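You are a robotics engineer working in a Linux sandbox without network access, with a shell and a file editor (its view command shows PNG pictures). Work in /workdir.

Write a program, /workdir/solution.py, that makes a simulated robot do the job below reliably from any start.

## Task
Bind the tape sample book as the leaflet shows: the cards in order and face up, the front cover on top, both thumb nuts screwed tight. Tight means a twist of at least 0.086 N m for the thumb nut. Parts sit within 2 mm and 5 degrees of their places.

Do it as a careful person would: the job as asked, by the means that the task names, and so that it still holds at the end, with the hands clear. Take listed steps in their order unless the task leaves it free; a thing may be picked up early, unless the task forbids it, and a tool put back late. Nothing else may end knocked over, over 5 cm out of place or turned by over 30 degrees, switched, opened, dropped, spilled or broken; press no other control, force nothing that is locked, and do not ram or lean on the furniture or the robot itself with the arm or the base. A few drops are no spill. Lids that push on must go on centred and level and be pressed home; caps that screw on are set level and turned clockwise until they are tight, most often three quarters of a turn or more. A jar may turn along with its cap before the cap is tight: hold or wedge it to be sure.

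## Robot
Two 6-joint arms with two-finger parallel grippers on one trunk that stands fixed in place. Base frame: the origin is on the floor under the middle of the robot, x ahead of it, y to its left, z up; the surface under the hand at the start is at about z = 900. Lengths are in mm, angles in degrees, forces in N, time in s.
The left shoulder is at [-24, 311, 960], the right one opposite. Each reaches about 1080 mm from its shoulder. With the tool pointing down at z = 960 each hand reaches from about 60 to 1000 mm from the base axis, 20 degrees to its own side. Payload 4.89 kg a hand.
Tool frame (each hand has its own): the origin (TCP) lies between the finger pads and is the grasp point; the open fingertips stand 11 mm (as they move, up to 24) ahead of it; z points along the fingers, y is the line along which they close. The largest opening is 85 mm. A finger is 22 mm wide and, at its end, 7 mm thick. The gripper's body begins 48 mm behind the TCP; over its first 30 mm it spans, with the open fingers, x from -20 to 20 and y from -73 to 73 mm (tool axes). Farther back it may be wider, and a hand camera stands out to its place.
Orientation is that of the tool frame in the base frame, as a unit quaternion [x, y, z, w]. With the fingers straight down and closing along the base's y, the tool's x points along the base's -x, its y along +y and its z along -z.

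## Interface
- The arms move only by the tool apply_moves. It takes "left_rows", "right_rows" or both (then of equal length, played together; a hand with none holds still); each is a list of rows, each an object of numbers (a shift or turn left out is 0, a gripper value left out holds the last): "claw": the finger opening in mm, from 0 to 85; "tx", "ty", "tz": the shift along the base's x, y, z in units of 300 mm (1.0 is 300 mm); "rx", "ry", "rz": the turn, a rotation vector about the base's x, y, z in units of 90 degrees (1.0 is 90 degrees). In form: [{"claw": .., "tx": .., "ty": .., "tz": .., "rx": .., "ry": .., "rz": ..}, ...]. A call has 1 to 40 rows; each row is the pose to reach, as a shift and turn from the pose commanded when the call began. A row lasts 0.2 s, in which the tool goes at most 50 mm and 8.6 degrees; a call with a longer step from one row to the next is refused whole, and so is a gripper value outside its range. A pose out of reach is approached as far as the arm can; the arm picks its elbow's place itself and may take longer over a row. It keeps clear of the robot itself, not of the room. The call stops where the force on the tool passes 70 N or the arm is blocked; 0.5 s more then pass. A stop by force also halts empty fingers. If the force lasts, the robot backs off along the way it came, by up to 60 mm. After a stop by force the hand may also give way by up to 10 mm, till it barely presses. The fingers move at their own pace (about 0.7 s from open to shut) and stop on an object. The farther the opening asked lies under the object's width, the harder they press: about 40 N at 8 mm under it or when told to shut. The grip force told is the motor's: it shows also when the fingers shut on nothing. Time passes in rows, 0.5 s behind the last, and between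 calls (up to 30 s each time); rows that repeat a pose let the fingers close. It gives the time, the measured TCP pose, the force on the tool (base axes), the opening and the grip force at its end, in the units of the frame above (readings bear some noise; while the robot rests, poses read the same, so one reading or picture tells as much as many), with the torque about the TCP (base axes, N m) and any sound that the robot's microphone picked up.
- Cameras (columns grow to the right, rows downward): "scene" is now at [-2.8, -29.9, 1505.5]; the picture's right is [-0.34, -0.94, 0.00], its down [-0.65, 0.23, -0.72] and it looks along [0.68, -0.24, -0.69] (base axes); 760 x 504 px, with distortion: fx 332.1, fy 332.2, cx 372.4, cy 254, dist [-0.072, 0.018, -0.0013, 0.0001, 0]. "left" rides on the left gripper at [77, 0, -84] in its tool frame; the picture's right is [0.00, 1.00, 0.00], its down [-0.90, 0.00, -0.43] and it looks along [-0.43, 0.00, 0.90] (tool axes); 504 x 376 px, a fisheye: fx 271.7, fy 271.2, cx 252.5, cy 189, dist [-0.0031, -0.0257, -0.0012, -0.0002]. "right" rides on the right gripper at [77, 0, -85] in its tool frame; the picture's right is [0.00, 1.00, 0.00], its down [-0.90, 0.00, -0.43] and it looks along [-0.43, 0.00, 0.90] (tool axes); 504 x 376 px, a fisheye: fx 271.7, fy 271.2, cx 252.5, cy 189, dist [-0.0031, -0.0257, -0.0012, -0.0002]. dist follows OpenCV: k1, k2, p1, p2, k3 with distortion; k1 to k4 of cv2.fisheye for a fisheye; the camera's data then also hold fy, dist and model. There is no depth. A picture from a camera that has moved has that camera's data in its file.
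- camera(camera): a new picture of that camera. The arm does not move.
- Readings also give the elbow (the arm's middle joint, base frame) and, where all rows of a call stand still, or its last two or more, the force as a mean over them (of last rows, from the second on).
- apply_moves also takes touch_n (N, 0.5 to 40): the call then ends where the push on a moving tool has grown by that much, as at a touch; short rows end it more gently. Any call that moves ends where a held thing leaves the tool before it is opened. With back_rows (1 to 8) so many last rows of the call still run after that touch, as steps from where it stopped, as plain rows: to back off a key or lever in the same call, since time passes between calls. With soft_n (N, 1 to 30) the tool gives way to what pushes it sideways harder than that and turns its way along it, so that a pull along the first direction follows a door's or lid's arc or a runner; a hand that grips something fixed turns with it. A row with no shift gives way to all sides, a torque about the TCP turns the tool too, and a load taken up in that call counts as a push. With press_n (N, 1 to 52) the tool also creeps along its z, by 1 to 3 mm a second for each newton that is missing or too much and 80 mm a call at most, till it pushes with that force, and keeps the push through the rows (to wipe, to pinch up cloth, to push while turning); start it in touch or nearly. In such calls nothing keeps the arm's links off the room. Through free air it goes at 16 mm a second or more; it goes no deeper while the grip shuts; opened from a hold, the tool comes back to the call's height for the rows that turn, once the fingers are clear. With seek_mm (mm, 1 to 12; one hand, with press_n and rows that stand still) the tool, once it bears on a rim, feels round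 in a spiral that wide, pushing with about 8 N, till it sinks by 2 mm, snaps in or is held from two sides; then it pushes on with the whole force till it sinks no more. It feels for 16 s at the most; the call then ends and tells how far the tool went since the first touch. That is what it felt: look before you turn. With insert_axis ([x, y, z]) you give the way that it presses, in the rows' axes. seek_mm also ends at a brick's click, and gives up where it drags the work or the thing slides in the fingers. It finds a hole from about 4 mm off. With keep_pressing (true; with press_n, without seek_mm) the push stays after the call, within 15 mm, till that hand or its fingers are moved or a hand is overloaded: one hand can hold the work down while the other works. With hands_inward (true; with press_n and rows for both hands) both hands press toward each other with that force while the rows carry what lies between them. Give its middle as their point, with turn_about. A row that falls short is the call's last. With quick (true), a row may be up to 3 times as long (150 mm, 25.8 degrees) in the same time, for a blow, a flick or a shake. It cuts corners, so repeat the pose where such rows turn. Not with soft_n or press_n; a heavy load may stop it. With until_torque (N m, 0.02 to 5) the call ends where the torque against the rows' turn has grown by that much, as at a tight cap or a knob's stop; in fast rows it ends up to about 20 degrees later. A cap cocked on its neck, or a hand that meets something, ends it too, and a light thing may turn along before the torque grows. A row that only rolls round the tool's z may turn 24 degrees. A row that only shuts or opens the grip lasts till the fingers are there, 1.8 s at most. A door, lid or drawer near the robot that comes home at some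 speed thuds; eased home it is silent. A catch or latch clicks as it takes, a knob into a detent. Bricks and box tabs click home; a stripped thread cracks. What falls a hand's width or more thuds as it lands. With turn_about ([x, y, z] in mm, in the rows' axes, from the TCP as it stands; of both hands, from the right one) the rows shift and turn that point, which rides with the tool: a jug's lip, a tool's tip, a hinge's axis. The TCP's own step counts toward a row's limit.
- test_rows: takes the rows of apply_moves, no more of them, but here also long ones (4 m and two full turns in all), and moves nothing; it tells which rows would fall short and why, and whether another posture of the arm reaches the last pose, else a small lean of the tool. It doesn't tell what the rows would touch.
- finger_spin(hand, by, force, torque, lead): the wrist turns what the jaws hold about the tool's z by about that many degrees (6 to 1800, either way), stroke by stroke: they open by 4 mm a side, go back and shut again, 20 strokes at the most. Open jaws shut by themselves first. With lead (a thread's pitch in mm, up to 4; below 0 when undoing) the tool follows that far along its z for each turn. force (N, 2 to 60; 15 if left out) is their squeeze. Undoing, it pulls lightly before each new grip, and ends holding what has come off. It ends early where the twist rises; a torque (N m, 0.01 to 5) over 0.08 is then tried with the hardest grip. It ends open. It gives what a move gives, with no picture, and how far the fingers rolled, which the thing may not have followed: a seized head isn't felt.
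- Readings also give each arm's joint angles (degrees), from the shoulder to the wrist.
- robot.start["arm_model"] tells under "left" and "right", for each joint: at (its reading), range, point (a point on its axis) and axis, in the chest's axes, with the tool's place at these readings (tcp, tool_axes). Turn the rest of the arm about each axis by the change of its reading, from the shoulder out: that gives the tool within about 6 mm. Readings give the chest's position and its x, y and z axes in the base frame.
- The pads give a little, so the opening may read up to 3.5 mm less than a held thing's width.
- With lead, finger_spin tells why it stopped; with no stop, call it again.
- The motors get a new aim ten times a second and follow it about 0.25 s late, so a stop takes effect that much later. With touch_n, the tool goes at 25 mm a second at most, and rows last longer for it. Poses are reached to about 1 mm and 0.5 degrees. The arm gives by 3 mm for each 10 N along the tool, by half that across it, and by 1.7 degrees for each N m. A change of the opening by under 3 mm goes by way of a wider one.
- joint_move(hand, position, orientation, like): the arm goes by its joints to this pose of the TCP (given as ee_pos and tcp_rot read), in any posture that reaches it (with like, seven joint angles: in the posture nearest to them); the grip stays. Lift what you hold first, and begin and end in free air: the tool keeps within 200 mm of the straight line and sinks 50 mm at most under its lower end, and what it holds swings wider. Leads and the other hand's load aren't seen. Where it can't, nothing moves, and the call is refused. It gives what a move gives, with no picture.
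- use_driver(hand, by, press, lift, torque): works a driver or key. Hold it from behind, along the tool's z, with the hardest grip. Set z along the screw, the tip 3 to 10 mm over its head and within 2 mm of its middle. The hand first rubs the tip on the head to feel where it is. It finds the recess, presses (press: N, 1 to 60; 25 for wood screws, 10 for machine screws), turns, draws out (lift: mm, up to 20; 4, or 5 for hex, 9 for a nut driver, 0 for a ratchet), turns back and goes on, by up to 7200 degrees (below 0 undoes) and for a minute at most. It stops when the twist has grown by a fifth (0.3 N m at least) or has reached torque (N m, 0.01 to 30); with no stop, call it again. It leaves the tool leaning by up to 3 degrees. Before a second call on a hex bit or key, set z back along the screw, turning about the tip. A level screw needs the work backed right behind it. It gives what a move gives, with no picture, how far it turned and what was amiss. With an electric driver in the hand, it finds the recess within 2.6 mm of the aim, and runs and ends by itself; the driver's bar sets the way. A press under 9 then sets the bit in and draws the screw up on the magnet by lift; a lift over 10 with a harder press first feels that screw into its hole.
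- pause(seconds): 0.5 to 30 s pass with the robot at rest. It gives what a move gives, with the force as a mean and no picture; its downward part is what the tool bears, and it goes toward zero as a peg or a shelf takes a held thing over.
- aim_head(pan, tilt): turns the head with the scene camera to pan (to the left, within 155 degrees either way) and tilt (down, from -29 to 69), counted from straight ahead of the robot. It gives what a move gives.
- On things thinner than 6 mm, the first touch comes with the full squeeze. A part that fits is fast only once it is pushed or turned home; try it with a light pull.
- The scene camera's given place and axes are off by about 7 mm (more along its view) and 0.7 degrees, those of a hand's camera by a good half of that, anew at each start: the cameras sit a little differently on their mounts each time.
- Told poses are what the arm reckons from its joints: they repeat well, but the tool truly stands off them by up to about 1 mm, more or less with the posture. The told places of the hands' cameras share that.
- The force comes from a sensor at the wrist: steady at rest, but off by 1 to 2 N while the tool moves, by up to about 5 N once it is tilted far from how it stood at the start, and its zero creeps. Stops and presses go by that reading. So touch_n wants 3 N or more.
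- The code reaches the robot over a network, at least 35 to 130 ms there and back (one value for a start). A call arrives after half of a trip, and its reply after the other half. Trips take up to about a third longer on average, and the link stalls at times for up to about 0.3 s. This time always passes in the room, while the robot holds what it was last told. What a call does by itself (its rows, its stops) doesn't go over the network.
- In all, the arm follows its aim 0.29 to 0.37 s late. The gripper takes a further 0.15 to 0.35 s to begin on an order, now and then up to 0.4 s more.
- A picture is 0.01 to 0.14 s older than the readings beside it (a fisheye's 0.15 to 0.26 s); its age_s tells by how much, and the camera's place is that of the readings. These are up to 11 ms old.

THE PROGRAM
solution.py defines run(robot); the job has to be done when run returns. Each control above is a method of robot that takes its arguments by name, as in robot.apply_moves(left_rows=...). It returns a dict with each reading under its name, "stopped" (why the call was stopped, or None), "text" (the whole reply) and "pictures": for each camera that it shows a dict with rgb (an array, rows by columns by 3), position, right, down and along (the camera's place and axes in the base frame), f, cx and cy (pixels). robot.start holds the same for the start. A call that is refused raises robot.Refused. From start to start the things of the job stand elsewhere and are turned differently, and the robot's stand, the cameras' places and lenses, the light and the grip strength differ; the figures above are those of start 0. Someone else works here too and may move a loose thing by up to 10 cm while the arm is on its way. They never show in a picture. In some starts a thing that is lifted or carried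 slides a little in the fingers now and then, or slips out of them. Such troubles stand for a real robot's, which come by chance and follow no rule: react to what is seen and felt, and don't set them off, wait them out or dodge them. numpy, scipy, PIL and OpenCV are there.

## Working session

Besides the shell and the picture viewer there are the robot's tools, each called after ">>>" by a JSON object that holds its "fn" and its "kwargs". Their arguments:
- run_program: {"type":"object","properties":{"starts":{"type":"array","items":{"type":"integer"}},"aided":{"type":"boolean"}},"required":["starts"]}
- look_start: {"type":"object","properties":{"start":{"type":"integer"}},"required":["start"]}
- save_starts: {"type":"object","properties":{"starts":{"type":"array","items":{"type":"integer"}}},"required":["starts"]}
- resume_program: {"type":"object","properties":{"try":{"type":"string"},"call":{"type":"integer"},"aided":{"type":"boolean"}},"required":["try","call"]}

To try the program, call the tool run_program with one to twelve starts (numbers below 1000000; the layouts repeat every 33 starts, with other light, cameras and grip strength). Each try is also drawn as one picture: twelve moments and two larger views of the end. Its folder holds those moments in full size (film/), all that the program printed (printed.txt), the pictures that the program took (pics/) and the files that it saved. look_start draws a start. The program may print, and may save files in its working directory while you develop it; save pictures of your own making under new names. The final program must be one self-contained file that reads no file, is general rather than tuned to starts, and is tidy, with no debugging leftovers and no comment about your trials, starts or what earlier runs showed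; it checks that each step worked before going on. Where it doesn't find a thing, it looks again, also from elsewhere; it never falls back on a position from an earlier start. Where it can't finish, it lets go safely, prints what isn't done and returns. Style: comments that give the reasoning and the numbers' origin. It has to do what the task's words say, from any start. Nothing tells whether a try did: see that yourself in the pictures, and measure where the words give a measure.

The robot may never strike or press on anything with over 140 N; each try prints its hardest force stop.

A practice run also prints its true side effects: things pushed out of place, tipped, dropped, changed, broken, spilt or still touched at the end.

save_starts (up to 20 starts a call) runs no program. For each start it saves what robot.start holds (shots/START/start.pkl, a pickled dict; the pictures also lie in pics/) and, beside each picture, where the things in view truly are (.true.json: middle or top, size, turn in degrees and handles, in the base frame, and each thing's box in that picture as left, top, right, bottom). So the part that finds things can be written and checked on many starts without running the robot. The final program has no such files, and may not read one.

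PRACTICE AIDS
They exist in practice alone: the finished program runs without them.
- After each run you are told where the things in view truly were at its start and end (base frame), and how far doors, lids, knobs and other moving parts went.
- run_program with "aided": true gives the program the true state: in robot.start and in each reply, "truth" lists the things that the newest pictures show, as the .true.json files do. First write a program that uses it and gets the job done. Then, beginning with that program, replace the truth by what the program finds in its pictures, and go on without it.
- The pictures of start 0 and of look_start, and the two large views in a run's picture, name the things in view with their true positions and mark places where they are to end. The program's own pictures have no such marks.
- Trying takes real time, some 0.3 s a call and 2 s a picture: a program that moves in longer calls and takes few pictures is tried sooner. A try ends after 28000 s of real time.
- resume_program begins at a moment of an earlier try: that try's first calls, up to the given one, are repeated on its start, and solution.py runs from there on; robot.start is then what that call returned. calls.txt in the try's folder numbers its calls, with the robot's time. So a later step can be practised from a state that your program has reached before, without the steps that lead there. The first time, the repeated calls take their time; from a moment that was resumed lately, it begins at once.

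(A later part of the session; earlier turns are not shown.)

```bash
cd /workdir; cat src/50_job.py
```

```text
# --------------------------------------------------------------------------
# The job
# --------------------------------------------------------------------------
# The part of the table that the right arm can work on (x from, x to, y from, y to).
WORK_AREA = (220.0, 1020.0, -640.0, -20.0)
SURVEY_LINES = (-300.0, -190.0, -400.0)        # the y of a survey, and of those that follow if it fails
LEFT_PARK = pose((350.0, 330.0, 1180.0), DOWN)
ATTEMPTS = 9
# Where a part is tried next (mm) if it stands on a post's tip. The tips lead in from 1.5 mm off.
SEARCH = [(0.0, 0.0), (0.0, 0.0)] + [1.7 * turn("z", angle)[:2, 0] for angle in (0, 180, 60, 240, 120, 300)]
# Tight is 0.086 N m. About twice that leaves room for the sensor's 0.02 N m of noise, and is far
# under the 2 N m or so at which a brass M5 thread strips.
TWIST = 0.18
# A nut has 4.8 mm or six turns to go. Five are made with the book lying free: only when the
# nut meets the cover would the book turn along.
FREE_TURNS = 1800.0


class Binder:
    def __init__(self, robot):
        self.robot, self.optics = robot, Optics()
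        self.right, self.left = Hand(robot, "right"), Hand(robot, "left")
        self.top, self.book = "back", None      # the book's uppermost sheet, and its pose
        self.loose = {}                         # where each unbound sheet was last seen
        self.nuts = []                          # likewise for the nuts
        self.rails = np.zeros((0, 3))
        self.bumps = []                         # fingertip places at which this step met something
        self.homes = {}                         # where each sheet was first picked up
        self.held_width = 0.0                   # of the thing in the hand, ...
        self.returns = []                       # ... and the tool poses at which it can be put down
        self.turned = [0.0, 0.0]                # how far the nut on each post has been turned

    def obstacles(self, without=None):
        sheets = {**self.loose, self.top: self.book}
        clouds = [sheet_points(name, frame) for name, frame in sheets.items() if name != without]
        if without != self.top:
            clouds += [place(at_height(self.book, z), POSTS) for z in np.arange(POST_TOP, TABLE_Z, -8.0)]
        return np.vstack([self.rails, *clouds, *self.bumps, *map(nut_points, self.nuts)])

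    # ---- looking ---------------------------------------------------------
    def look(self):
        picture = self.robot.camera(camera="right")["pictures"]["right"]
        return View(picture, self.right.tool, self.right.opening, self.optics)

    def survey(self, y):
        """Four pictures along the table from 315 mm above it; each covers about 280 mm."""
        views = []
        for x, lean in ((370, 0), (520, 0), (680, 0), (820, -10)):
            self.right.travel(pose((x, y, 1130), turn("y", lean) @ DOWN), claw=85)
            views.append(self.look())
        return views

    def heights(self, name):
        """Where a sheet's top face may be: in the book, or on a rest, the table or the posts."""
        if name == self.top:
            return [LEVEL[name]]
        return [z + THICK[name] for z in (RAIL_TOP, TABLE_Z, POST_TOP - 8.0)]

    def search(self, name):
        for y in SURVEY_LINES:
            frame = find_sheet(self.survey(y), name, WORK_AREA, self.heights(name))
            if frame is not None:
                return frame
        raise Trouble(f"the {name} sheet is nowhere to be seen face up")

    def settled(self, view, name, frame):
        """A sheet that seems about level and at a height where it can lie is taken to lie just so."""
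        z = min(self.heights(name)[:2] + [LEVEL[name]], key=lambda z: abs(z - frame[2, 3]))
        if name != self.top and (tilt_of(frame) > 3.0 or abs(z - frame[2, 3]) > 3.0):
            return frame
        return levelled(Fit([view], name, levelled(frame, z), slack=(2.0, 1.0), reach=3.0).frame, z)

    def close_look(self, name, frame, grip):
        """A sheet's pose from close above frame, or None if it isn't there. The look is from over the
        grip if there is one, so that the camera errs just as it does for the sheet in the hand."""
        tools = (shifted(frame @ g.tool, z=35.0) for g in ([grip] if grip else []) + grips(name))
        tool = next((tool for tool in tools if self.right.can_be(tool, 85.0)), None)
        if tool is None:
            return None
        self.right.travel(tool, claw=85)
        view = self.look()
        fit = Fit([view], name, frame, slack=(5.0, 4.0), reach=7.0)
        frame = fit.frame if fit.whole else find_sheet([view], name, around(frame, 50.0), self.heights(name))
        return None if frame is None else self.settled(view, name, frame)

    def sight(self, name, frame, grip=None):
        """Where a sheet is now; it was last seen at frame, but may have been moved since."""
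        seen = self.close_look(name, frame, grip)
        if seen is None:
            frame = self.search(name)
            seen = self.close_look(name, frame, grip)
        return frame if seen is None else seen

    def sight_book(self, grip=None):
        self.book = self.sight(self.top, self.book, grip)

    def nut_guesses(self, views):
        """Likely places of loose nuts: not on a sheet, and not at the leaflet."""
        y_from = WORK_AREA[2] if self.right.leaflet is None else self.right.leaflet[0] + 25.0
        taken = np.vstack([self.rails, *(sheet_points(n, f) for n, f in {**self.loose, self.top: self.book}.items())])
        guesses = rough_nuts(views, (*WORK_AREA[:2], y_from, self.rails[:, 1].max() + 50.0))
        return [g for g in guesses if np.linalg.norm(taken[:, :2] - g[:2, 3], axis=1).min() > NUT_RADIUS - 2]

    def sight_nut(self, guess, reach):
        """The nut near guess as seen from straight above, or None. The camera is 77 mm off the TCP."""
        x, y, z = guess[:3, 3]
        tools = (shifted(tips_at(x, y, max(TRAVEL_Z, z + 35.0), 85.0, yaw), *turn("z", yaw)[:2, 0] * 65.0)
                 for yaw in (0, 45, -45, 90, -90, 135, -135))
        tool = next((tool for tool in tools if self.right.can_be(tool, 85.0)), None)
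        if tool is None:
            return None
        self.right.travel(tool, claw=85)
        fit = NutFit(self.look(), guess, reach)
        return fit.frame if fit.good else None

    # ---- getting ready -----------------------------------------------------
    def prepare(self):
        """Finds everything, and the camera's error. The left hand starts over the work and makes way."""
        self.left.move(at_height(LEFT_PARK, self.left.aim[2, 3]), claw=0)
        self.right.move(at_height(self.right.aim, max(self.right.aim[2, 3], 1200.0)))
        self.right.move(pose((420, -300, 1200), DOWN))
        views, sheets = [], {}
        for y in SURVEY_LINES:
            views = self.survey(y)
            self.optics.wood = wood_hue(views)
            self.right.leaflet = self.right.leaflet or find_leaflet(views, WORK_AREA)
            for name in ORDER:
                frame = find_sheet(views, name, WORK_AREA, self.heights(name)[:2])
                if frame is not None:
                    sheets[name] = frame
            if len(sheets) == len(ORDER) and self.right.leaflet:
                break
        else:
            raise Trouble("not seen: " + (", ".join(name for name in ORDER if name not in sheets) or "the leaflet"))
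        for yaw in (0, -90, 90):
            self.right.travel(pose((*sheets["back"][:2, 3], 1020), turn("z", yaw) @ DOWN))
            views.append(self.look())
        # The survey tells a rest's height from the table's, 14 mm lower, but no more than that.
        for name, frame in sheets.items():
            sheets[name] = levelled(frame, min(self.heights(name)[:2], key=lambda z: abs(z - frame[2, 3] - 3.0)))
        if calibrate(self.optics, views, sheets) > 0.6:
            raise Trouble("the pictures don't agree with each other")
        for name, frame in sheets.items():
            sheets[name] = levelled(Fit(views, name, frame, slack=(0.5, 0.3), reach=9.0).frame, frame[2, 3])
        self.book, self.loose = sheets.pop("back"), sheets
        self.rails = np.vstack([rail_points(frame) for frame in sheets.values() if frame[2, 3] > RAIL_TOP])
        self.nuts = self.nut_guesses(views)[:2]
        return True

    # ---- handling ----------------------------------------------------------
    def close_on(self, tool, opening, width, what):
        """Goes down round a thing and grips it, 8 mm under its width for the full squeeze."""
        hand = self.right
        hand.travel(shifted(tool, z=16.0), claw=opening)
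        if hand.lower(tool, step=2.5) > 2.0:
            self.bumps.append(place(hand.tool, [(0, side * (opening / 2 + 4), finger_reach(opening)) for side in (-1, 1)]))
            raise Trouble(f"a finger met something beside {what}")
        hand.set_claw(width - 8.0)
        if not self.holds(width):
            raise Trouble(f"the fingers closed to {hand.opening} mm, which isn't {what}")

    def holds(self, width):
        """The pads give, so the opening reads up to 3.5 mm less than the width."""
        return -3.5 < self.right.opening - width < 2.5

    def put_down(self):
        """Sets what the hand holds down where it came from; failing that, right where it is."""
        hand = self.right
        for tool in self.returns:
            try:
                hand.travel(shifted(tool, z=20.0), step=30.0)
                break
            except (Trouble, self.robot.Refused):
                continue
        hand.lower(shifted(hand.aim, z=TABLE_Z - hand.tip_z()), step=2.0)

    def let_go(self):
        """Leaves both hands empty and above the work, from wherever a step broke off."""
        hand = self.right
        hand.rest()
        self.lift_left_hand()
        if self.returns and hand.opening > self.held_width - 5.0:
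            self.put_down()
        self.returns = []
        if hand.tip_z() < TRAVEL_Z - 1.0:
            hand.set_claw(hand.opening + 14.0)
            hand.rise(TRAVEL_Z - hand.tip_z())

    def lift_left_hand(self):
        """Up, back along its own axis as it came, and home."""
        hand = self.left
        if hand.tool[1, 3] < LEFT_PARK[1, 3] - 50.0:
            hand.rise(20.0 + hand.tool[2, 3] - hand.aim[2, 3])
            hand.move(hand.aim @ pose((0, 0, -120.0)))
            hand.move(LEFT_PARK)

    def slide_book(self, suits):
        """Slides the book over the table to where the arms can work on it."""
        hand = self.right
        self.sight_book()
        plan = plan_slide(hand, self.book, self.obstacles(without=self.top), suits)
        if plan is None:
            raise Trouble("the book lies out of the arms' reach")
        start, end, book = plan
        hand.travel(shifted(start, z=40.0), claw=76.0)
        if hand.lower(start, step=2.5) > 2.0:
            raise Trouble("a finger met something beside the book")
        hand.set_claw(2 * HALF_WIDTH - 4.0)
        hand.move(end, step=10.0, swing=4.0)
        hand.set_claw(76.0)
        self.book = book
        self.sight_book()

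    # ---- sheets ------------------------------------------------------------
    def rake(self, name, distance):
        """Draws a card along its rest towards the robot's left, and first any card in its way."""
        hand, frame = self.right, self.loose[name]
        side = np.sign(frame[1, 1])
        for other in list(self.loose):
            x, y, _ = place(inverse(frame), self.loose[other][:3, 3])
            # 85 mm from middle to middle leave room for a finger between two cards.
            if other != name and abs(x) < 100.0 and 0.0 < side * y < distance + 80.0:
                self.rake(other, distance + 85.0 - side * y)
        plan = plan_rake(hand, frame, distance, self.obstacles(without=name))
        if plan is None:
            raise Trouble(f"the {name} sheet lies out of the arm's reach")
        start, end = plan
        hand.travel(shifted(start, z=16.0), claw=60.0)
        if hand.lower(start, step=2.5) > 2.0:
            raise Trouble(f"a finger met something beside the {name} sheet")
        hand.move(end, step=6.0)
        self.loose[name] = shifted(frame, *(side * distance * frame[:2, 1]))

    def choose_grip(self, name):
        """The grip for taking a sheet to the book. Where there is none, moves either and returns None."""
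        hand, frame, obstacles = self.right, self.loose[name], self.obstacles(without=name)
        usable = usable_grips(hand, name, frame, obstacles)
        plainest = next(usable, None)
        if plainest is None:
            for distance in range(30, 121, 10):
                moved = shifted(frame, *(np.sign(frame[1, 1]) * distance * frame[:2, 1]))
                if next(usable_grips(hand, name, moved, self.rails, spare=2.5), None):
                    return self.rake(name, distance)
            raise Trouble(f"the {name} sheet lies out of the arm's reach")
        # Rather than lean much more than it must, the hand turns the book out of its wrist's dead angle.
        fair = [plainest, *itertools.takewhile(lambda grip: grip.cost < plainest.cost + 12, usable)]
        grip = next((grip for grip in fair if serves(hand, grip, name, self.book)), None)
        if grip is None:
            self.slide_book(lambda book: any(serves(hand, grip, name, book, spare=3.0) for grip in fair[:8]))
        return grip

    def in_hand(self, name, held, view):
        """Where the held sheet is in the tool's axes; it may have slid since held was measured."""
        fit = Fit([view], name, view.tool @ held, slack=(3.0, 3.0), reach=7.0)
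        if not (fit.good and self.holds(self.held_width)):
            raise Trouble(f"the {name} sheet isn't in the hand as it should be")
        return inverse(view.tool) @ fit.frame

    def check_book(self, view):
        """With a part in the hand: is the book still where it was seen?"""
        fit = Fit([view], self.top, self.book, slack=(1.0, 0.5), reach=6.0)
        if not fit.good or hole_gap(fit.frame, self.book) > 3.5:
            raise Trouble("the book isn't where it was")

    def thread(self, name, held):
        """Brings the holes of the held sheet over the posts and lowers it onto them."""
        hand = self.right
        for offset in SEARCH:
            goal = shifted(at_height(self.book, POST_TOP + THICK[name] + 4.0), *offset)
            for _ in range(3):
                hand.travel(goal @ inverse(held), step=15.0)
                held = self.in_hand(name, held, self.look())
                if hole_gap(hand.tool @ held, goal) < 0.8:
                    break
            # 10 mm down, the holes are 6 mm on the posts. A sheet that stands on one post tips instead.
            if hand.lower(shifted(hand.aim, z=-10.0), step=1.0, force=3.0) < 2.0:
                held = self.in_hand(name, held, self.look())
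                if tilt_of(hand.tool @ held) < 3.0:
                    return
            hand.rise(POST_TOP + 8.0 - hand.tip_z())
        raise Trouble(f"the {name} sheet doesn't go onto the posts")

    def transfer(self, name, grip):
        """Takes a sheet from where it lies to the book."""
        hand, frame = self.right, self.loose[name]
        self.close_on(frame @ grip.tool, grip.opening, grip.width, f"the {name} sheet")
        held = inverse(hand.tool) @ frame
        self.returns = [place_ @ grip.tool for place_ in (self.homes.setdefault(name, frame), frame)]
        self.held_width = grip.width
        # From right above, the sheet would hide the book. So it stops 80 mm aside for a look.
        asides = (at_height(self.book @ pose((0, y, 0)), CARRY_Z) @ grip.tool for y in (-80.0, 80.0))
        hand.travel(max(asides, key=lambda tool: (hand.can_be(tool, grip.width), tool[1, 3])), step=30.0)
        view = self.look()
        held = self.in_hand(name, held, view)
        self.check_book(view.without(sheet_points(name, hand.tool @ held)))
        self.thread(name, held)
        # The fingertips stop just over the stack, clear of its tabs; the sheet slides down the rest.
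        hand.lower(shifted(hand.aim, z=LEVEL[self.top] + 1.2 - hand.tip_z()), step=2.5, force=5.0)
        self.returns = []
        hand.set_claw(grip.opening)
        self.loose[name] = at_height(self.book, LEVEL[name])

    def press_home(self, frame):
        """A sheet that hangs askew on the posts is pushed down between them."""
        hand = self.right
        tools = (tips_at(*place(frame, (0, 10, 0))[:2], LEVEL[self.top], 0.0, yaw_of(frame) + flip) for flip in (180, 0, 90))
        tool = next((tool for tool in tools if hand.can_be(tool, 0.0)), None)
        if tool is None:
            raise Trouble("the book lies out of the arm's reach")
        hand.travel(shifted(tool, z=TRAVEL_Z - LEVEL[self.top]), claw=0.0)
        hand.lower(tool, step=2.0, force=8.0)
        hand.rise(TRAVEL_Z - hand.tip_z())

    def on_posts(self, frame):
        return hole_gap(frame, self.book) < 3.0 and frame[2, 3] < POST_TOP

    def bind(self, name):
        """Returns True once a picture shows this sheet lying flat on the book."""
        grip = None
        if not self.on_posts(self.loose[name]):
            grip = self.choose_grip(name)
            if grip is None:
                return False
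            # A sheet that has fallen onto the book hides it; then the look on the way must do.
            if np.linalg.norm(self.loose[name][:2, 3] - self.book[:2, 3]) > 110.0:
                self.sight_book(grip)
            before = self.loose[name]
            self.loose[name] = self.sight(name, before, grip)
            if hole_gap(self.loose[name], before) > 8.0 or not serves(self.right, grip, name, self.book, spare=0.0):
                return False
            self.transfer(name, grip)
        frame = self.loose[name] = self.sight(name, self.loose[name], grip)
        if not self.on_posts(frame):
            return False
        if frame[2, 3] > LEVEL[name] + 3.0 or tilt_of(frame) > 3.0:
            self.press_home(frame)
            self.loose[name] = at_height(self.book, LEVEL[name])
            return False
        self.top, self.book = name, levelled(self.loose.pop(name), LEVEL[name])
        return True

    # ---- nuts --------------------------------------------------------------
    def nut_on(self, post):
        """The nut on this post as a close look shows it, or None."""
        guess = at_height(self.book @ pose(POSTS[post]), LEVEL["front"] + 1.5)
        nut = self.sight_nut(guess, reach=3.0)
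        return nut if nut is not None and np.linalg.norm(nut[:2, 3] - guess[:2, 3]) < 3.5 else None

    def nut_grip(self, nut):
        """The tool's pose for picking a nut off the table, with room for the fingers, or None."""
        self.nuts = [other for other in self.nuts if np.linalg.norm(other[:2, 3] - nut[:2, 3]) > 1.5 * NUT_RADIUS]
        obstacles = self.obstacles()
        for yaw in sorted(range(-90, 91, 15), key=abs):
            tool = tips_at(*nut[:2, 3], TABLE_Z + NUT_TIPS, 2 * NUT_RADIUS, yaw)
            if self.right.can_follow([tool, shifted(tool, z=60.0)], NUT_OPENING) and fingers_fit(tool, NUT_OPENING, obstacles):
                return tool
        return None

    def pick_nut(self):
        """Finds a loose nut and grips it. Returns its pose in the tool's axes."""
        for y in SURVEY_LINES:
            guesses = self.nut_guesses(self.survey(y))
            self.nuts = guesses[:2]
            for guess in guesses[:3]:
                nut = self.sight_nut(guess, reach=5.0)
                tool = None if nut is None else self.nut_grip(nut)
                if tool is not None:
                    self.close_on(tool, NUT_OPENING, 2 * NUT_RADIUS, "a nut")
                    self.returns, self.held_width = [tool], 2 * NUT_RADIUS
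                    return inverse(tool) @ nut
        raise Trouble("no loose nut is to be seen within reach")

    def seat_nut(self, post, held, yaw):
        """Sets the held nut on a post. On its thread it stands 3.6 mm lower than on its tip."""
        hand = self.right
        x, y, _ = place(self.book, POSTS[post])
        hand.travel(tips_at(x, y, POST_TOP + 30.0, hand.opening, yaw), step=30.0)
        view = self.look()
        self.check_book(view)
        fit = NutFit(view, hand.tool @ held, reach=4.0)
        slid = (inverse(hand.tool) @ fit.frame)[0, 3] - held[0, 3] if fit.good else 0.0
        if abs(slid) > 2.0 or not self.holds(2 * NUT_RADIUS):
            raise Trouble("the nut has slid in the fingers")
        for dx, dy in SEARCH[1:]:
            above = tips_at(x + dx, y + dy, POST_TOP + NUT_TIPS + 3.0, 2 * NUT_RADIUS, yaw)
            hand.move(above, step=10.0)
            short = hand.lower(shifted(above, z=-10.0), step=1.0)
            if 1.5 < short < 5.2 and self.holds(2 * NUT_RADIUS):
                return
            hand.move(above)
        raise Trouble("the nut doesn't go onto the post")

    def straddle(self, nut, yaw):
        """Brings the open fingers down round a nut on its post. Returns the tool's pose."""
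        hand = self.right
        tool = tips_at(*nut[:2, 3], nut[2, 3] + NUT_TIPS - 1.0, 2 * NUT_RADIUS, yaw)
        hand.travel(shifted(tool, z=18.0), claw=NUT_OPENING)
        if hand.lower(tool, step=2.5) > 2.0:
            raise Trouble("a finger met something beside the nut")
        return tool

    def start_nut(self, post):
        """Returns True once a picture shows a nut on this post that has had its free turns."""
        hand = self.right
        self.sight_book()
        nut = self.nut_on(post)
        if nut is not None and self.turned[post] >= FREE_TURNS:
            return True
        yaw, _ = next(strokes(hand, self.book, post, FREE_STROKE), (None, None))
        if yaw is None:
            self.slide_book(lambda book: any(strokes(hand, book, post, FREE_STROKE)))
            return False
        if nut is None:
            self.turned[post] = 0.0
            self.seat_nut(post, self.pick_nut(), yaw)
            self.returns = []
        else:
            self.straddle(shifted(nut, z=1.5), yaw)
        # Counted beforehand, so that a call that breaks off can't lead to too many turns.
        self.turned[post] += FREE_TURNS / 2
        hand.spin(FREE_TURNS / 2, TWIST)
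        return False

    def hold_book(self, tool):
        """Presses the left fingertips on the cover. The arm gives 1 mm for about 1.8 N; with 18 N
        the book's friction on the table alone bears well over TWIST."""
        hand = self.left
        above = shifted(tool, z=20.0)
        hand.move(above @ pose((0, 0, -120.0)), claw=0.0)
        hand.move(above, step=25.0)
        hand.move(shifted(tool, z=7.0), step=8.0)
        free = hand.force[2]
        if not 1.5 < hand.lower(shifted(tool, z=-5.0), step=1.0) < 9.0:
            raise Trouble("the left hand doesn't feel the cover where it should be")
        hand.press(10.0)
        if hand.force[2] - free < 10.0:
            raise Trouble("the left hand doesn't bear on the cover")

    def measure_twist(self):
        """Grips the nut hard and turns it on by single degrees until the wrist reads TWIST. Returns the reading."""
        hand = self.right
        hand.rest()
        zero, tool = hand.moment[2], hand.aim
        hand.set_claw(0.0)
        for degrees in range(1, 8):
            hand.play([tool @ lying(0, 0, 0, degrees)] * 2)
            if hand.moment[2] - zero > TWIST:
                break
        hand.rest()
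        twist = hand.moment[2] - zero if self.holds(2 * NUT_RADIUS) else 0.0
        hand.set_claw(NUT_OPENING)
        return twist

    def tighten(self, post):
        """Returns True once the nut on this post has been measured to be tight."""
        hand = self.right
        self.sight_book()
        plan = plan_hold(hand, self.left, self.book, post)
        if plan is None:
            self.slide_book(lambda book: plan_hold(hand, self.left, book, post, spare=2.5) is not None)
            return False
        hold, yaw = plan
        nut = self.nut_on(post)
        if nut is None:
            raise Trouble("the nut isn't on its post")
        tool = self.straddle(nut, yaw)
        self.hold_book(hold)
        # One short stroke a call keeps the camera out of the left hand's way.
        for _ in range(8):
            stopped = hand.spin(HELD_STROKE, TWIST)
            hand.move(tool, claw=NUT_OPENING)
            if stopped:
                break
        twist = self.measure_twist()
        self.let_go()
        print(f"Nut {post + 1} bears a twist of {twist:.2f} N m.")
        return twist > 0.75 * TWIST

    # ---- the whole ---------------------------------------------------------
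    def persist(self, step, *arguments):
        """Repeats a step, from a fresh look each time, until it has seen its own success."""
        self.bumps, upset = [], False
        for _ in range(ATTEMPTS):
            try:
                if upset:
                    self.let_go()
                upset = False
                if step(*arguments):
                    return True
            except (Trouble, self.robot.Refused) as trouble:
                print(f"Trouble: {trouble}")
                upset = True
        return False

    def withdraw(self):
        self.let_go()
        self.right.move(at_height(self.right.aim, max(self.right.aim[2, 3], 1080.0)))


def run(robot):
    job = Binder(robot)
    steps = [("find the parts", job.prepare)]
    steps += [(f"put on the {name} sheet", job.bind, name) for name in ORDER[1:]]
    steps += [(f"screw on nut {post + 1}", job.start_nut, post) for post in (0, 1)]
    steps += [(f"tighten nut {post + 1}", job.tighten, post) for post in (0, 1)]
    try:
        while steps and job.persist(*steps[0][1:]):
            steps.pop(0)
        job.withdraw()
    except (Trouble, robot.Refused) as trouble:
        print(f"The hands could not be cleared: {trouble}")
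    print("Not done: " + ", ".join(step[0] for step in steps) if steps else "The book is bound and both nuts are tight.")
```

```bash
cd /workdir; cat dev/lib.py; echo ------; cat dev/wrap.py; echo ------; cat dev/build.sh; echo -----; cat dev/mkresume.sh; echo ------; cat dev/plan.py; ls dev; ls runs
```

```text
import glob, pickle, os
os.chdir('/workdir')
exec(''.join(open(f).read() for f in sorted(glob.glob('/workdir/src/*.py'))))
np.set_printoptions(precision=2, suppress=True, linewidth=200)
def tool_of(d): return d['tool'] if 'tool' in d else pose(d['p'], Rotation.from_quat(d['q']).as_matrix())
def tpose(t, n): return lying(t['centre'][0], t['centre'][1], t['foot_top_z'][0] + THICK[n], t['yaw']) @ pose((0, 3.5 * (n in CARDS), 0))
def dataset(s):
    f = f'/tmp/ds{s}.pkl'
    D = pickle.load(open(f'runs/005_start{s}/D.pkl', 'rb')); T = {}; nuts = []
    for d in D:
        for t in d['truth']:
            T[t['name'].split()[0]] = t
            if t['name'] == 'thumb nut' and t['centre'] not in nuts: nuts.append(t['centre'])
    o = Optics(); V = [View(d['pic'], tool_of(d), d['w'], o) for d in D]
    o.wood = wood_hue(V[:4]); S = {n: tpose(T[n], n) for n in ORDER}
    if os.path.exists(f): o.error = pickle.load(open(f, 'rb'))
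    else:
        calibrate(o, V[:7], S); pickle.dump(o.error, open(f, 'wb'))
    return D, V, S, np.array(nuts)
import json
from PIL import Image
def load(run, n, opening=85, optics=None):
    j = json.load(open(f'{run}/pics/{n:03d}_right.json')); j['rgb'] = np.array(Image.open(f'{run}/pics/{n:03d}_right.png').convert('RGB'))
    s = 0.4289; c = np.sqrt(1 - s * s)
    cam = pose(j['position'], np.array([j['right'], j['down'], j['along']]).T)
    return View(j, cam @ inverse(MOUNT), opening, optics)
def numbers(run): return sorted(int(os.path.basename(f)[:3]) for f in glob.glob(f'{run}/pics/*_right.png'))
_d = pickle.load(open('shots/0/start.pkl', 'rb')); _p = _d['pictures']['right']
MOUNT = inverse(pose(_d['right_ee_pos'], Rotation.from_quat(_d['right_tcp_rot']).as_matrix())) @ pose(_p['position'], np.array([_p['right'], _p['down'], _p['along']]).T)
def things(s):
    T = []
    for c in ['scene', 'right', 'left']:
        for t in json.load(open(f'shots/{s % 33}/pics/000_{c}.true.json'))['things']:
            if not any(t['name'] == u['name'] and t['centre'] == u['centre'] for u in T): T.append(t)
    return T
def run_views(run, calibrated=True, which=None):
    """Views of a traced run, with the truth lists."""
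    R = pickle.load(open(f'runs/{run}/views.pkl', 'rb')); o = Optics()
    e, o.wood = pickle.load(open(f'runs/{run}/optics.pkl', 'rb'))
    if calibrated: o.error = pickle.load(open(f'/tmp/err_{run}.pkl', 'rb')) if os.path.exists(f'/tmp/err_{run}.pkl') else e
    files = sorted(glob.glob(f'runs/{run}/pics/*_right.png'))
    files = files[len(files) - len(R):]
    class L:
        def __len__(s): return len(R)
        def __getitem__(s, i):
            if isinstance(i, slice): return [s[k] for k in range(*i.indices(len(R)))]
            d = R[i]; p = dict(d['pic']); p['rgb'] = np.array(Image.open(files[i]).convert('RGB'))
            v = View(p, tool_of(d), d['w'], o); v.truth, v.who, v.rgb, v.file = d['truth'], d['who'], p['rgb'], files[i]
            return v
    o.wood = wood_hue(L()[:4])
    return L(), o
def state(run, k=0):
    return pickle.load(open(sorted(glob.glob(f'runs/{run}/state_*.pkl'), key=lambda f: int(f.split('_')[-1][:-4]))[k], 'rb'))
def job_from(run, k=0):
    S = state(run, k); s = int(run.split('start')[1])
    class Fake:
        class Refused(Exception): pass
        start = pickle.load(open(f'shots/{s % 33}/start.pkl', 'rb'))
    job = Binder(Fake()); job.right.leaflet = S.pop('leaflet'); job.__dict__.update(S)
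    return job
RUNS = [os.path.basename(r) for r in sorted(glob.glob('runs/020_*') + glob.glob('runs/023_*'))]
def truth_of(V):
    T, nuts = {}, []
    for v in V:
        for t in v.truth:
            T[t['name'].split()[0]] = t
            if t['name'] == 'thumb nut' and t['centre'] not in nuts: nuts.append(t['centre'])
    S = {n: tpose(T[n], n) for n in ORDER if n in T}; S['back'] = at_height(S['back'], 904)
    return S, nuts, T
def nut_sets():
    """(start, truth, [top, oblique, sideways]) for the dropped nuts."""
    for s in (1003, 1033, 1031, 1011, 1013):
        L, o = run_views(f'024_start{s}', calibrated=False); o.error = pickle.load(open(f'/tmp/err_023_start{s}.pkl', 'rb'))
        ts = [eval(l.split(' ', 2)[2]) for l in open(f'runs/024_start{s}/log.txt') if l.startswith('NUT')]
        for k, t in enumerate(ts):
            if (s, k) != (1011, 7): yield s, t, L[8 + 4 * k:11 + 4 * k]
------


# ======================= dev tracing (not part of the final program) =======================
import sys, pickle, time as _time
LOG = open('log.txt', 'w')
np.set_printoptions(precision=2, suppress=True, linewidth=200)
def log(*a): print(*a, file=LOG, flush=True)
def _who():
    f, names = sys._getframe(2), []
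    while f:
        n = f.f_code.co_name
        if n not in ('play', 'follow', 'run', '_run', 'persist', '<lambda>', '__init__', 'call') and f.f_code.co_filename == _who.__code__.co_filename: names.append(n)
        f = f.f_back
    return '<'.join(names[:4])
def _truth(r):
    T = r.get('truth')
    return (T['things'] if isinstance(T, dict) else T) or []
class Spy:
    def __init__(self, robot):
        self.r, self.start, self.Refused, self.n = robot, robot.start, robot.Refused, 0
        self.seen, self.views, self.last = {}, [], robot.start
    def __getattr__(self, name):
        fn = getattr(self.r, name)
        def call(**kw):
            self.n += 1
            try: r = fn(**kw)
            except self.Refused as e:
                log(self.n, name, _who(), 'REFUSED', e); raise
            side = 'left' if 'left_rows' in kw else 'right'
            if name == 'camera':
                p = r['pictures']['right']
                self.views.append(dict(n=self.n, p=self.last['right_ee_pos'], q=self.last['right_tcp_rot'], w=self.last['right_grip_width'], truth=_truth(r), pic={k: v for k, v in p.items() if k != 'rgb'}, who=_who()))
                pickle.dump(self.views, open('views.pkl', 'wb'))
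                log(self.n, 'camera', _who(), len(self.views) - 1)
            else:
                self.last = r
                extra = [(k, r[k]) for k in r if 'sound' in k or 'heard' in k or k in ('fingers rolled', 'strokes')]
                log(self.n, 't%.0f' % r['time_s'], side[0].upper(), name[:5], _who(), r[side + '_ee_pos'], 'F', r[side + '_ft_force'], 'Mz', r[side + '_moment'][2], 'w', r[side + '_grip_width'],
                    'j', r[side + '_joint angles'][0], r[side + '_joint angles'][-1], 'STOP ' + r['stopped'][:100] if r['stopped'] else '', extra or '')
            for t in (t for t in _truth(r) if 'yaw' in t and 'tilt' in t):
                key = t['name'] if t['name'] not in ('thumb nut', 'card rest') else (t['name'], tuple(np.round(np.array(t['centre']) / 4)))
                v = np.r_[t['centre'], t['yaw'] if t['name'] != 'thumb nut' else 0, t['tilt']]
                if name == 'camera' and (key not in self.seen or np.abs(wrap(v - self.seen[key])).max() > 2.5):
                    log('      TRUE', t['name'], t['centre'], t['yaw'], t['tilt']); self.seen[key] = v
            return r
        return call
def _trace(cls, text):
    init = cls.__init__
    def traced(self, *a, **k):
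        init(self, *a, **k)
        who = sys._getframe(1).f_code.co_name
        if who not in ('find_sheet', 'calibrate', 'prepare'): log('     ', cls.__name__, who, text(self))
    cls.__init__ = traced
_trace(Fit, lambda f: '%s %s yaw %.2f tilt %.2f share %.2f %s' % (f.name, f.frame[:3, 3].round(2), yaw_of(f.frame), tilt_of(f.frame), f.share, f.sides))
_trace(NutFit, lambda f: '%s share %.2f %s' % (f.frame[:3, 3].round(2), f.share, f.good))
_calibrate = calibrate
def calibrate(o, v, s):
    m = _calibrate(o, v, s); log('   CAL', m, o.error, {n: f[2, 3] for n, f in s.items()}); pickle.dump((o.error, o.wood), open('optics.pkl', 'wb')); return m
_persist = Binder.persist
def _p(self, step, *a):
    log('STEP', getattr(step, '__name__', ''), *a); r = _persist(self, step, *a)
    pickle.dump({k: v for k, v in self.__dict__.items() if k in ('top', 'book', 'loose', 'nuts', 'rails', 'homes')} | dict(leaflet=self.right.leaflet), open('state_%d.pkl' % self.robot.n, 'wb'))
    return r
Binder.persist = _p
_print = print
def print(*a, **k):
    _print(*a, **k)
    if 'file' not in k: _print('PRINT', *a, file=LOG, flush=True)
_run = run
def run(robot):
    try: _run(Spy(robot))
    except Exception:
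        import traceback; t = traceback.format_exc(); log(t); _print('CRASH', t[-500:])
------
#!/bin/bash
# build.sh        -> final program;  build.sh dev [extra files] -> with tracing
cd /workdir
if [ "$1" = dev ]; then shift; cat src/*.py dev/wrap.py "$@" > solution.py; else cat src/*.py > solution.py; fi
python3 -c "import ast;ast.parse(open('solution.py').read())" && wc -l solution.py
-----
#!/bin/bash
# mkresume.sh RUN STATE_CALL [extra]: build a solution.py that goes on from the saved state
cat > /tmp/resume.py <<X

def _prepare(self):
    S = pickle.load(open('/workdir/runs/$1/state_$2.pkl', 'rb'))
    self.right.leaflet = S.pop('leaflet'); self.__dict__.update(S)
    self.optics.error, self.optics.wood = pickle.load(open('/workdir/runs/$1/optics.pkl', 'rb'))
    pickle.dump((self.optics.error, self.optics.wood), open('optics.pkl', 'wb'))
    return True
Binder.prepare = _prepare
_bind = Binder.bind
Binder.bind = lambda self, name: name not in self.loose or _bind(self, name)
X
shift; shift
/workdir/dev/build.sh dev /tmp/resume.py "$@"
------
exec(open('/workdir/dev/lib.py').read())
import time
def layout(s):
    T = things(s); g = lambda n: [t for t in T if t['name'].startswith(n)]
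    S = {n: tpose(g(n)[0], n) for n in ORDER if g(n)}
    S['back'] = at_height(S['back'], 904)
    near = sorted(g('card rest'), key=lambda t: t['centre'][0])[0]
    far = lying(max(near['centre'][0] + 351, S['back'][0, 3] + 190), near['centre'][1], 0, 180)
    for rest, names in ((lying(*near['centre'][:2], 0, near['yaw']), ('blue', 'red', 'pink', 'yellow')), (far, ('green', 'front', 'orange', 'purple'))):
        known = [n for n in names if n in S]
        if rest is far and known: rest = S[known[0]] @ pose((0, 132 - 88 * names.index(known[0]), 0))
        for i, n in enumerate(names):
            if n not in S: S[n] = at_height(rest @ pose((0, -132 + 88 * i, 0)), RAIL_TOP + THICK[n])
    y = near['centre'][1] - 185 if not g('sample') else g('sample')[0]['centre'][1] + 104
    x = g('sample')[0]['centre'][0] if g('sample') else 600
    return S, [lying(*t['centre'][:2], 900, 0) for t in g('thumb')], (y, x - 216, x + 216)
class Fake:
    class Refused(Exception): pass
    def __init__(self, s):
        self.start = pickle.load(open(f'shots/{s}/start.pkl', 'rb'))
def make(s):
    job = Binder(Fake(s)); S, nuts, leaf = layout(s)
    job.book = S.pop('back'); job.loose = S; job.nuts = nuts; job.right.leaflet = leaf
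    job.rails = np.vstack([rail_points(f) for f in S.values()])
    return job
if __name__ == '__main__':
  for s in range(33):
    job = make(s); out = []; t0 = time.time()
    def slide(suits):
        plan = plan_slide(job.right, job.book, job.obstacles(without=job.top), suits)
        if plan is None: raise Trouble('no slide')
        out.append('SLIDE%s %.0f' % ((plan[2] - job.book)[:2, 3].round(), wrap(yaw_of(plan[2]) - yaw_of(job.book)))); job.book = plan[2]
    job.slide_book = slide
    job.right.travel = lambda *a, **k: out.append('RAKE'); job.right.lower = lambda *a, **k: 0; job.right.move = lambda *a, **k: None
    try:
        for n in ORDER[1:]:
            for i in range(3):
                g = job.choose_grip(n)
                if g: break
            out.append('%s:%.0f' % (n[0], g.cost)); job.loose.pop(n); job.top = n; job.book = at_height(job.book, LEVEL[n])
        job.nuts = []
        for post in (0, 1):
            p = plan_hold(job.right, job.left, job.book, post)
            if p is None:
                slide(lambda b: plan_hold(job.right, job.left, b, post, spare=2.5) is not None); p = plan_hold(job.right, job.left, job.book, post)
            t = p[0]; c = place(inverse(job.book), place(t, (0, 0, 24)))
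            out.append('H%s az%.0f l%.0f cam%.0f y%d' % (c[:2].round(), np.degrees(np.arctan2(-t[1, 2], -t[0, 2])), 180 - tilt_of(t), t[2, 0] * 10, p[1]))
    except Trouble as e: out.append('FAIL %s' % e)
    print(s, '%.0fs' % (time.time() - t0), *out)
base.py
build.sh
c1.py
c2.py
cam.py
col.py
col2.py
col3.py
exp1.py
exp2.py
exp3.py
exp4.py
exp5.py
exp6.py
exp7.py
exp8.py
exp9.py
head.py
l1.py
lib.py
looks.py
mkresume.sh
n1.py
n2.py
n3.py
n4.py
nutdrop.py
plan.py
st.py
st2.py
st3.py
t1.py
t2.py
wrap.py
002_start1
004_start0
005_start0
005_start24
005_start30
005_start7
006_start7
007_start7
008_start0
009_start0
010_start0
011_start0
012_start0
013_start0
014_start0
015_start0
016_start0
017_start0
018_start0
019_start0
020_start1
020_start2
020_start24
020_start25
020_start27
020_start29
020_start3
020_start30
020_start32
020_start5
020_start7
020_start8
023_start1001
023_start1003
023_start1011
023_start1013
023_start1015
023_start1018
023_start1019
023_start1020
023_start1028
023_start1029
023_start1031
023_start1033
024_start1003
024_start1011
024_start1013
024_start1031
024_start1033
```

View /workdir/start0/pics/000_scene.png

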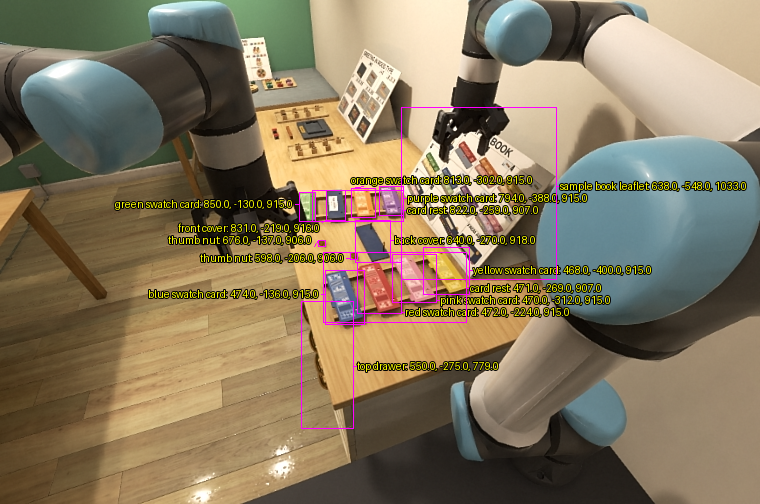

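```bash
cd /workdir; for r in runs/020_*; do echo == $r $(grep -c . $r/log.txt); cat $r/printed.txt | sort | uniq -c | sort -rn | head -12; done; cat /tmp/id.py
```

```text
== runs/020_start1 125
      7 Trouble: the orange sheet lies out of the arm's reach
      1 Trouble: stopped in row 9 (right hand): the held thing left the tool; the commanded pose is now the measured one
      1 Not done: put on the orange sheet, put on the yellow sheet, put on the green sheet, put on the blue sheet, put on the purple sheet, put on the pink sheet, put on the front sheet, screw on nut 1, screw on nut 2, tighten nut 1, tighten nut 2
== runs/020_start2 857
      2 Nut 2 bears a twist of 0.10 N m.
      1 The book is bound and both nuts are tight.
      1 Nut 2 bears a twist of 0.14 N m.
      1 Nut 2 bears a twist of 0.13 N m.
      1 Nut 2 bears a twist of 0.12 N m.
      1 Nut 2 bears a twist of 0.11 N m.
      1 Nut 2 bears a twist of 0.05 N m.
      1 Nut 1 bears a twist of 0.18 N m.
      1 Nut 1 bears a twist of 0.10 N m.
== runs/020_start24 758
      8 Trouble: the book isn't where it was
      1 Trouble: the fingers closed to 9.9 mm, which isn't a nut
      1 Trouble: stopped in row 7 (right hand): the held thing left the tool; the commanded pose is now the measured one
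      1 Not done: screw on nut 2, tighten nut 1, tighten nut 2
== runs/020_start25 114
      9 Trouble: the orange sheet lies out of the arm's reach
      1 Not done: put on the orange sheet, put on the yellow sheet, put on the green sheet, put on the blue sheet, put on the purple sheet, put on the pink sheet, put on the front sheet, screw on nut 1, screw on nut 2, tighten nut 1, tighten nut 2
== runs/020_start27 825
      1 Trouble: the fingers closed to 8.8 mm, which isn't a nut
      1 The book is bound and both nuts are tight.
      1 Nut 2 bears a twist of 0.15 N m.
      1 Nut 1 bears a twist of 0.18 N m.
      1 Nut 1 bears a twist of 0.11 N m.
      1 Nut 1 bears a twist of 0.07 N m.
      1 Nut 1 bears a twist of 0.06 N m.
== runs/020_start29 116
      9 Trouble: the orange sheet lies out of the arm's reach
      1 Not done: put on the orange sheet, put on the yellow sheet, put on the green sheet, put on the blue sheet, put on the purple sheet, put on the pink sheet, put on the front sheet, screw on nut 1, screw on nut 2, tighten nut 1, tighten nut 2
== runs/020_start3 651
      9 Trouble: the left arm fell short
      1 Trouble: the nut has slid in the fingers
      1 Trouble: stopped in row 7 (right hand): the held thing left the tool; the commanded pose is now the measured one
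      1 Trouble: stopped in row 20 (right hand): the held thing left the tool; the commanded pose is now the measured one
      1 Trouble: stopped in row 11 (right hand): the held thing left the tool; the commanded pose is now the measured one
      1 The hands could not be cleared: the left arm fell short
      1 Not done: tighten nut 1, tighten nut 2
== runs/020_start30 226
      9 Trouble: the book isn't where it was
      1 Not done: put on the red sheet, put on the orange sheet, put on the yellow sheet, put on the green sheet, put on the blue sheet, put on the purple sheet, put on the pink sheet, put on the front sheet, screw on nut 1, screw on nut 2, tighten nut 1, tighten nut 2
== runs/020_start32 629
      9 Trouble: the left arm fell short
      1 The hands could not be cleared: the left arm fell short
      1 Nut 1 bears a twist of 0.18 N m.
      1 Not done: tighten nut 2
== runs/020_start5 853
      3 Trouble: the yellow sheet doesn't go onto the posts
      1 Trouble: stopped in row 9 (right hand): the held thing left the tool; the commanded pose is now the measured one
      1 Not done: put on the front sheet, screw on nut 1, screw on nut 2, tighten nut 1, tighten nut 2
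== runs/020_start7 637
      9 Trouble: the book isn't where it was
      1 Not done: screw on nut 1, screw on nut 2, tighten nut 1, tighten nut 2
== runs/020_start8 397
      8 Trouble: the red sheet is nowhere to be seen face up
      1 Trouble: the orange sheet isn't in the hand as it should be
      1 Not done: put on the orange sheet, put on the yellow sheet, put on the green sheet, put on the blue sheet, put on the purple sheet, put on the pink sheet, put on the front sheet, screw on nut 1, screw on nut 2, tighten nut 1, tighten nut 2
exec(open('/workdir/dev/lib.py').read())
def tab_ev(v,name,f):
    out=[]
    for fr in (f,f@HALF_TURN):
        p=place(fr,grid(TAB_X.get(name,TAB_X['blue'])+np.arange(-5,5.1,2.5),(-HALF_WIDTH-2.5,-HALF_WIDTH-3.5,-HALF_WIDTH-4.5)))
        out.append(sample(v.chance(name),v.project(p)).mean() if v.shows(p).all() else np.nan)
    return out
R={}
for r in RUNS:
    L,o=run_views(r); V=L[:7] if r.startswith('020') else L[:16]
    if r in('020_start25','020_start29','020_start30'): V=V[:4]
    S,nuts,T=truth_of(V[:4])
    for n,f in S.items():
        for i,v in enumerate(V):
            if v.shows(place(f,outline(n)[0])[None]).mean()>0.8:
                fit=Fit([v],n,f,reach=7.0)
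                R.setdefault(n,[]).append((r,i,fit.whole,fit.share,hole_gap(fit.frame,f),print_contrast([v],fit.frame,np.arange(-35.,36,2.5)),print_contrast([v],fit.frame,np.r_[-66.:-53:2,54.:67:2]),*tab_ev(v,n,fit.frame),post_evidence([v],fit.frame),post_evidence([v],fit.frame@HALF_TURN),np.linalg.norm(v.eye()-f[:3,3])))
    print(r,o.wood,end='; ',flush=True)
pickle.dump(R,open('/tmp/id.pkl','wb'))
print()
for n,x in R.items():
    a=np.array([y[2:] for y in x],float); w=a[:,0]>0
    print(n,len(a),'whole',w.sum(),'bad',[(y[0][9:],y[1],round(y[3],2)) for y in x if not y[2]][:12])
    for k,nm in enumerate(['share','gap','pale','ends','tab','antitab','post','antipost'],1):
        print('    ',nm,np.nanpercentile(a[w,k],[0,2,10,50,90,98,100]),end='\n' if k%2==0 else '')
```

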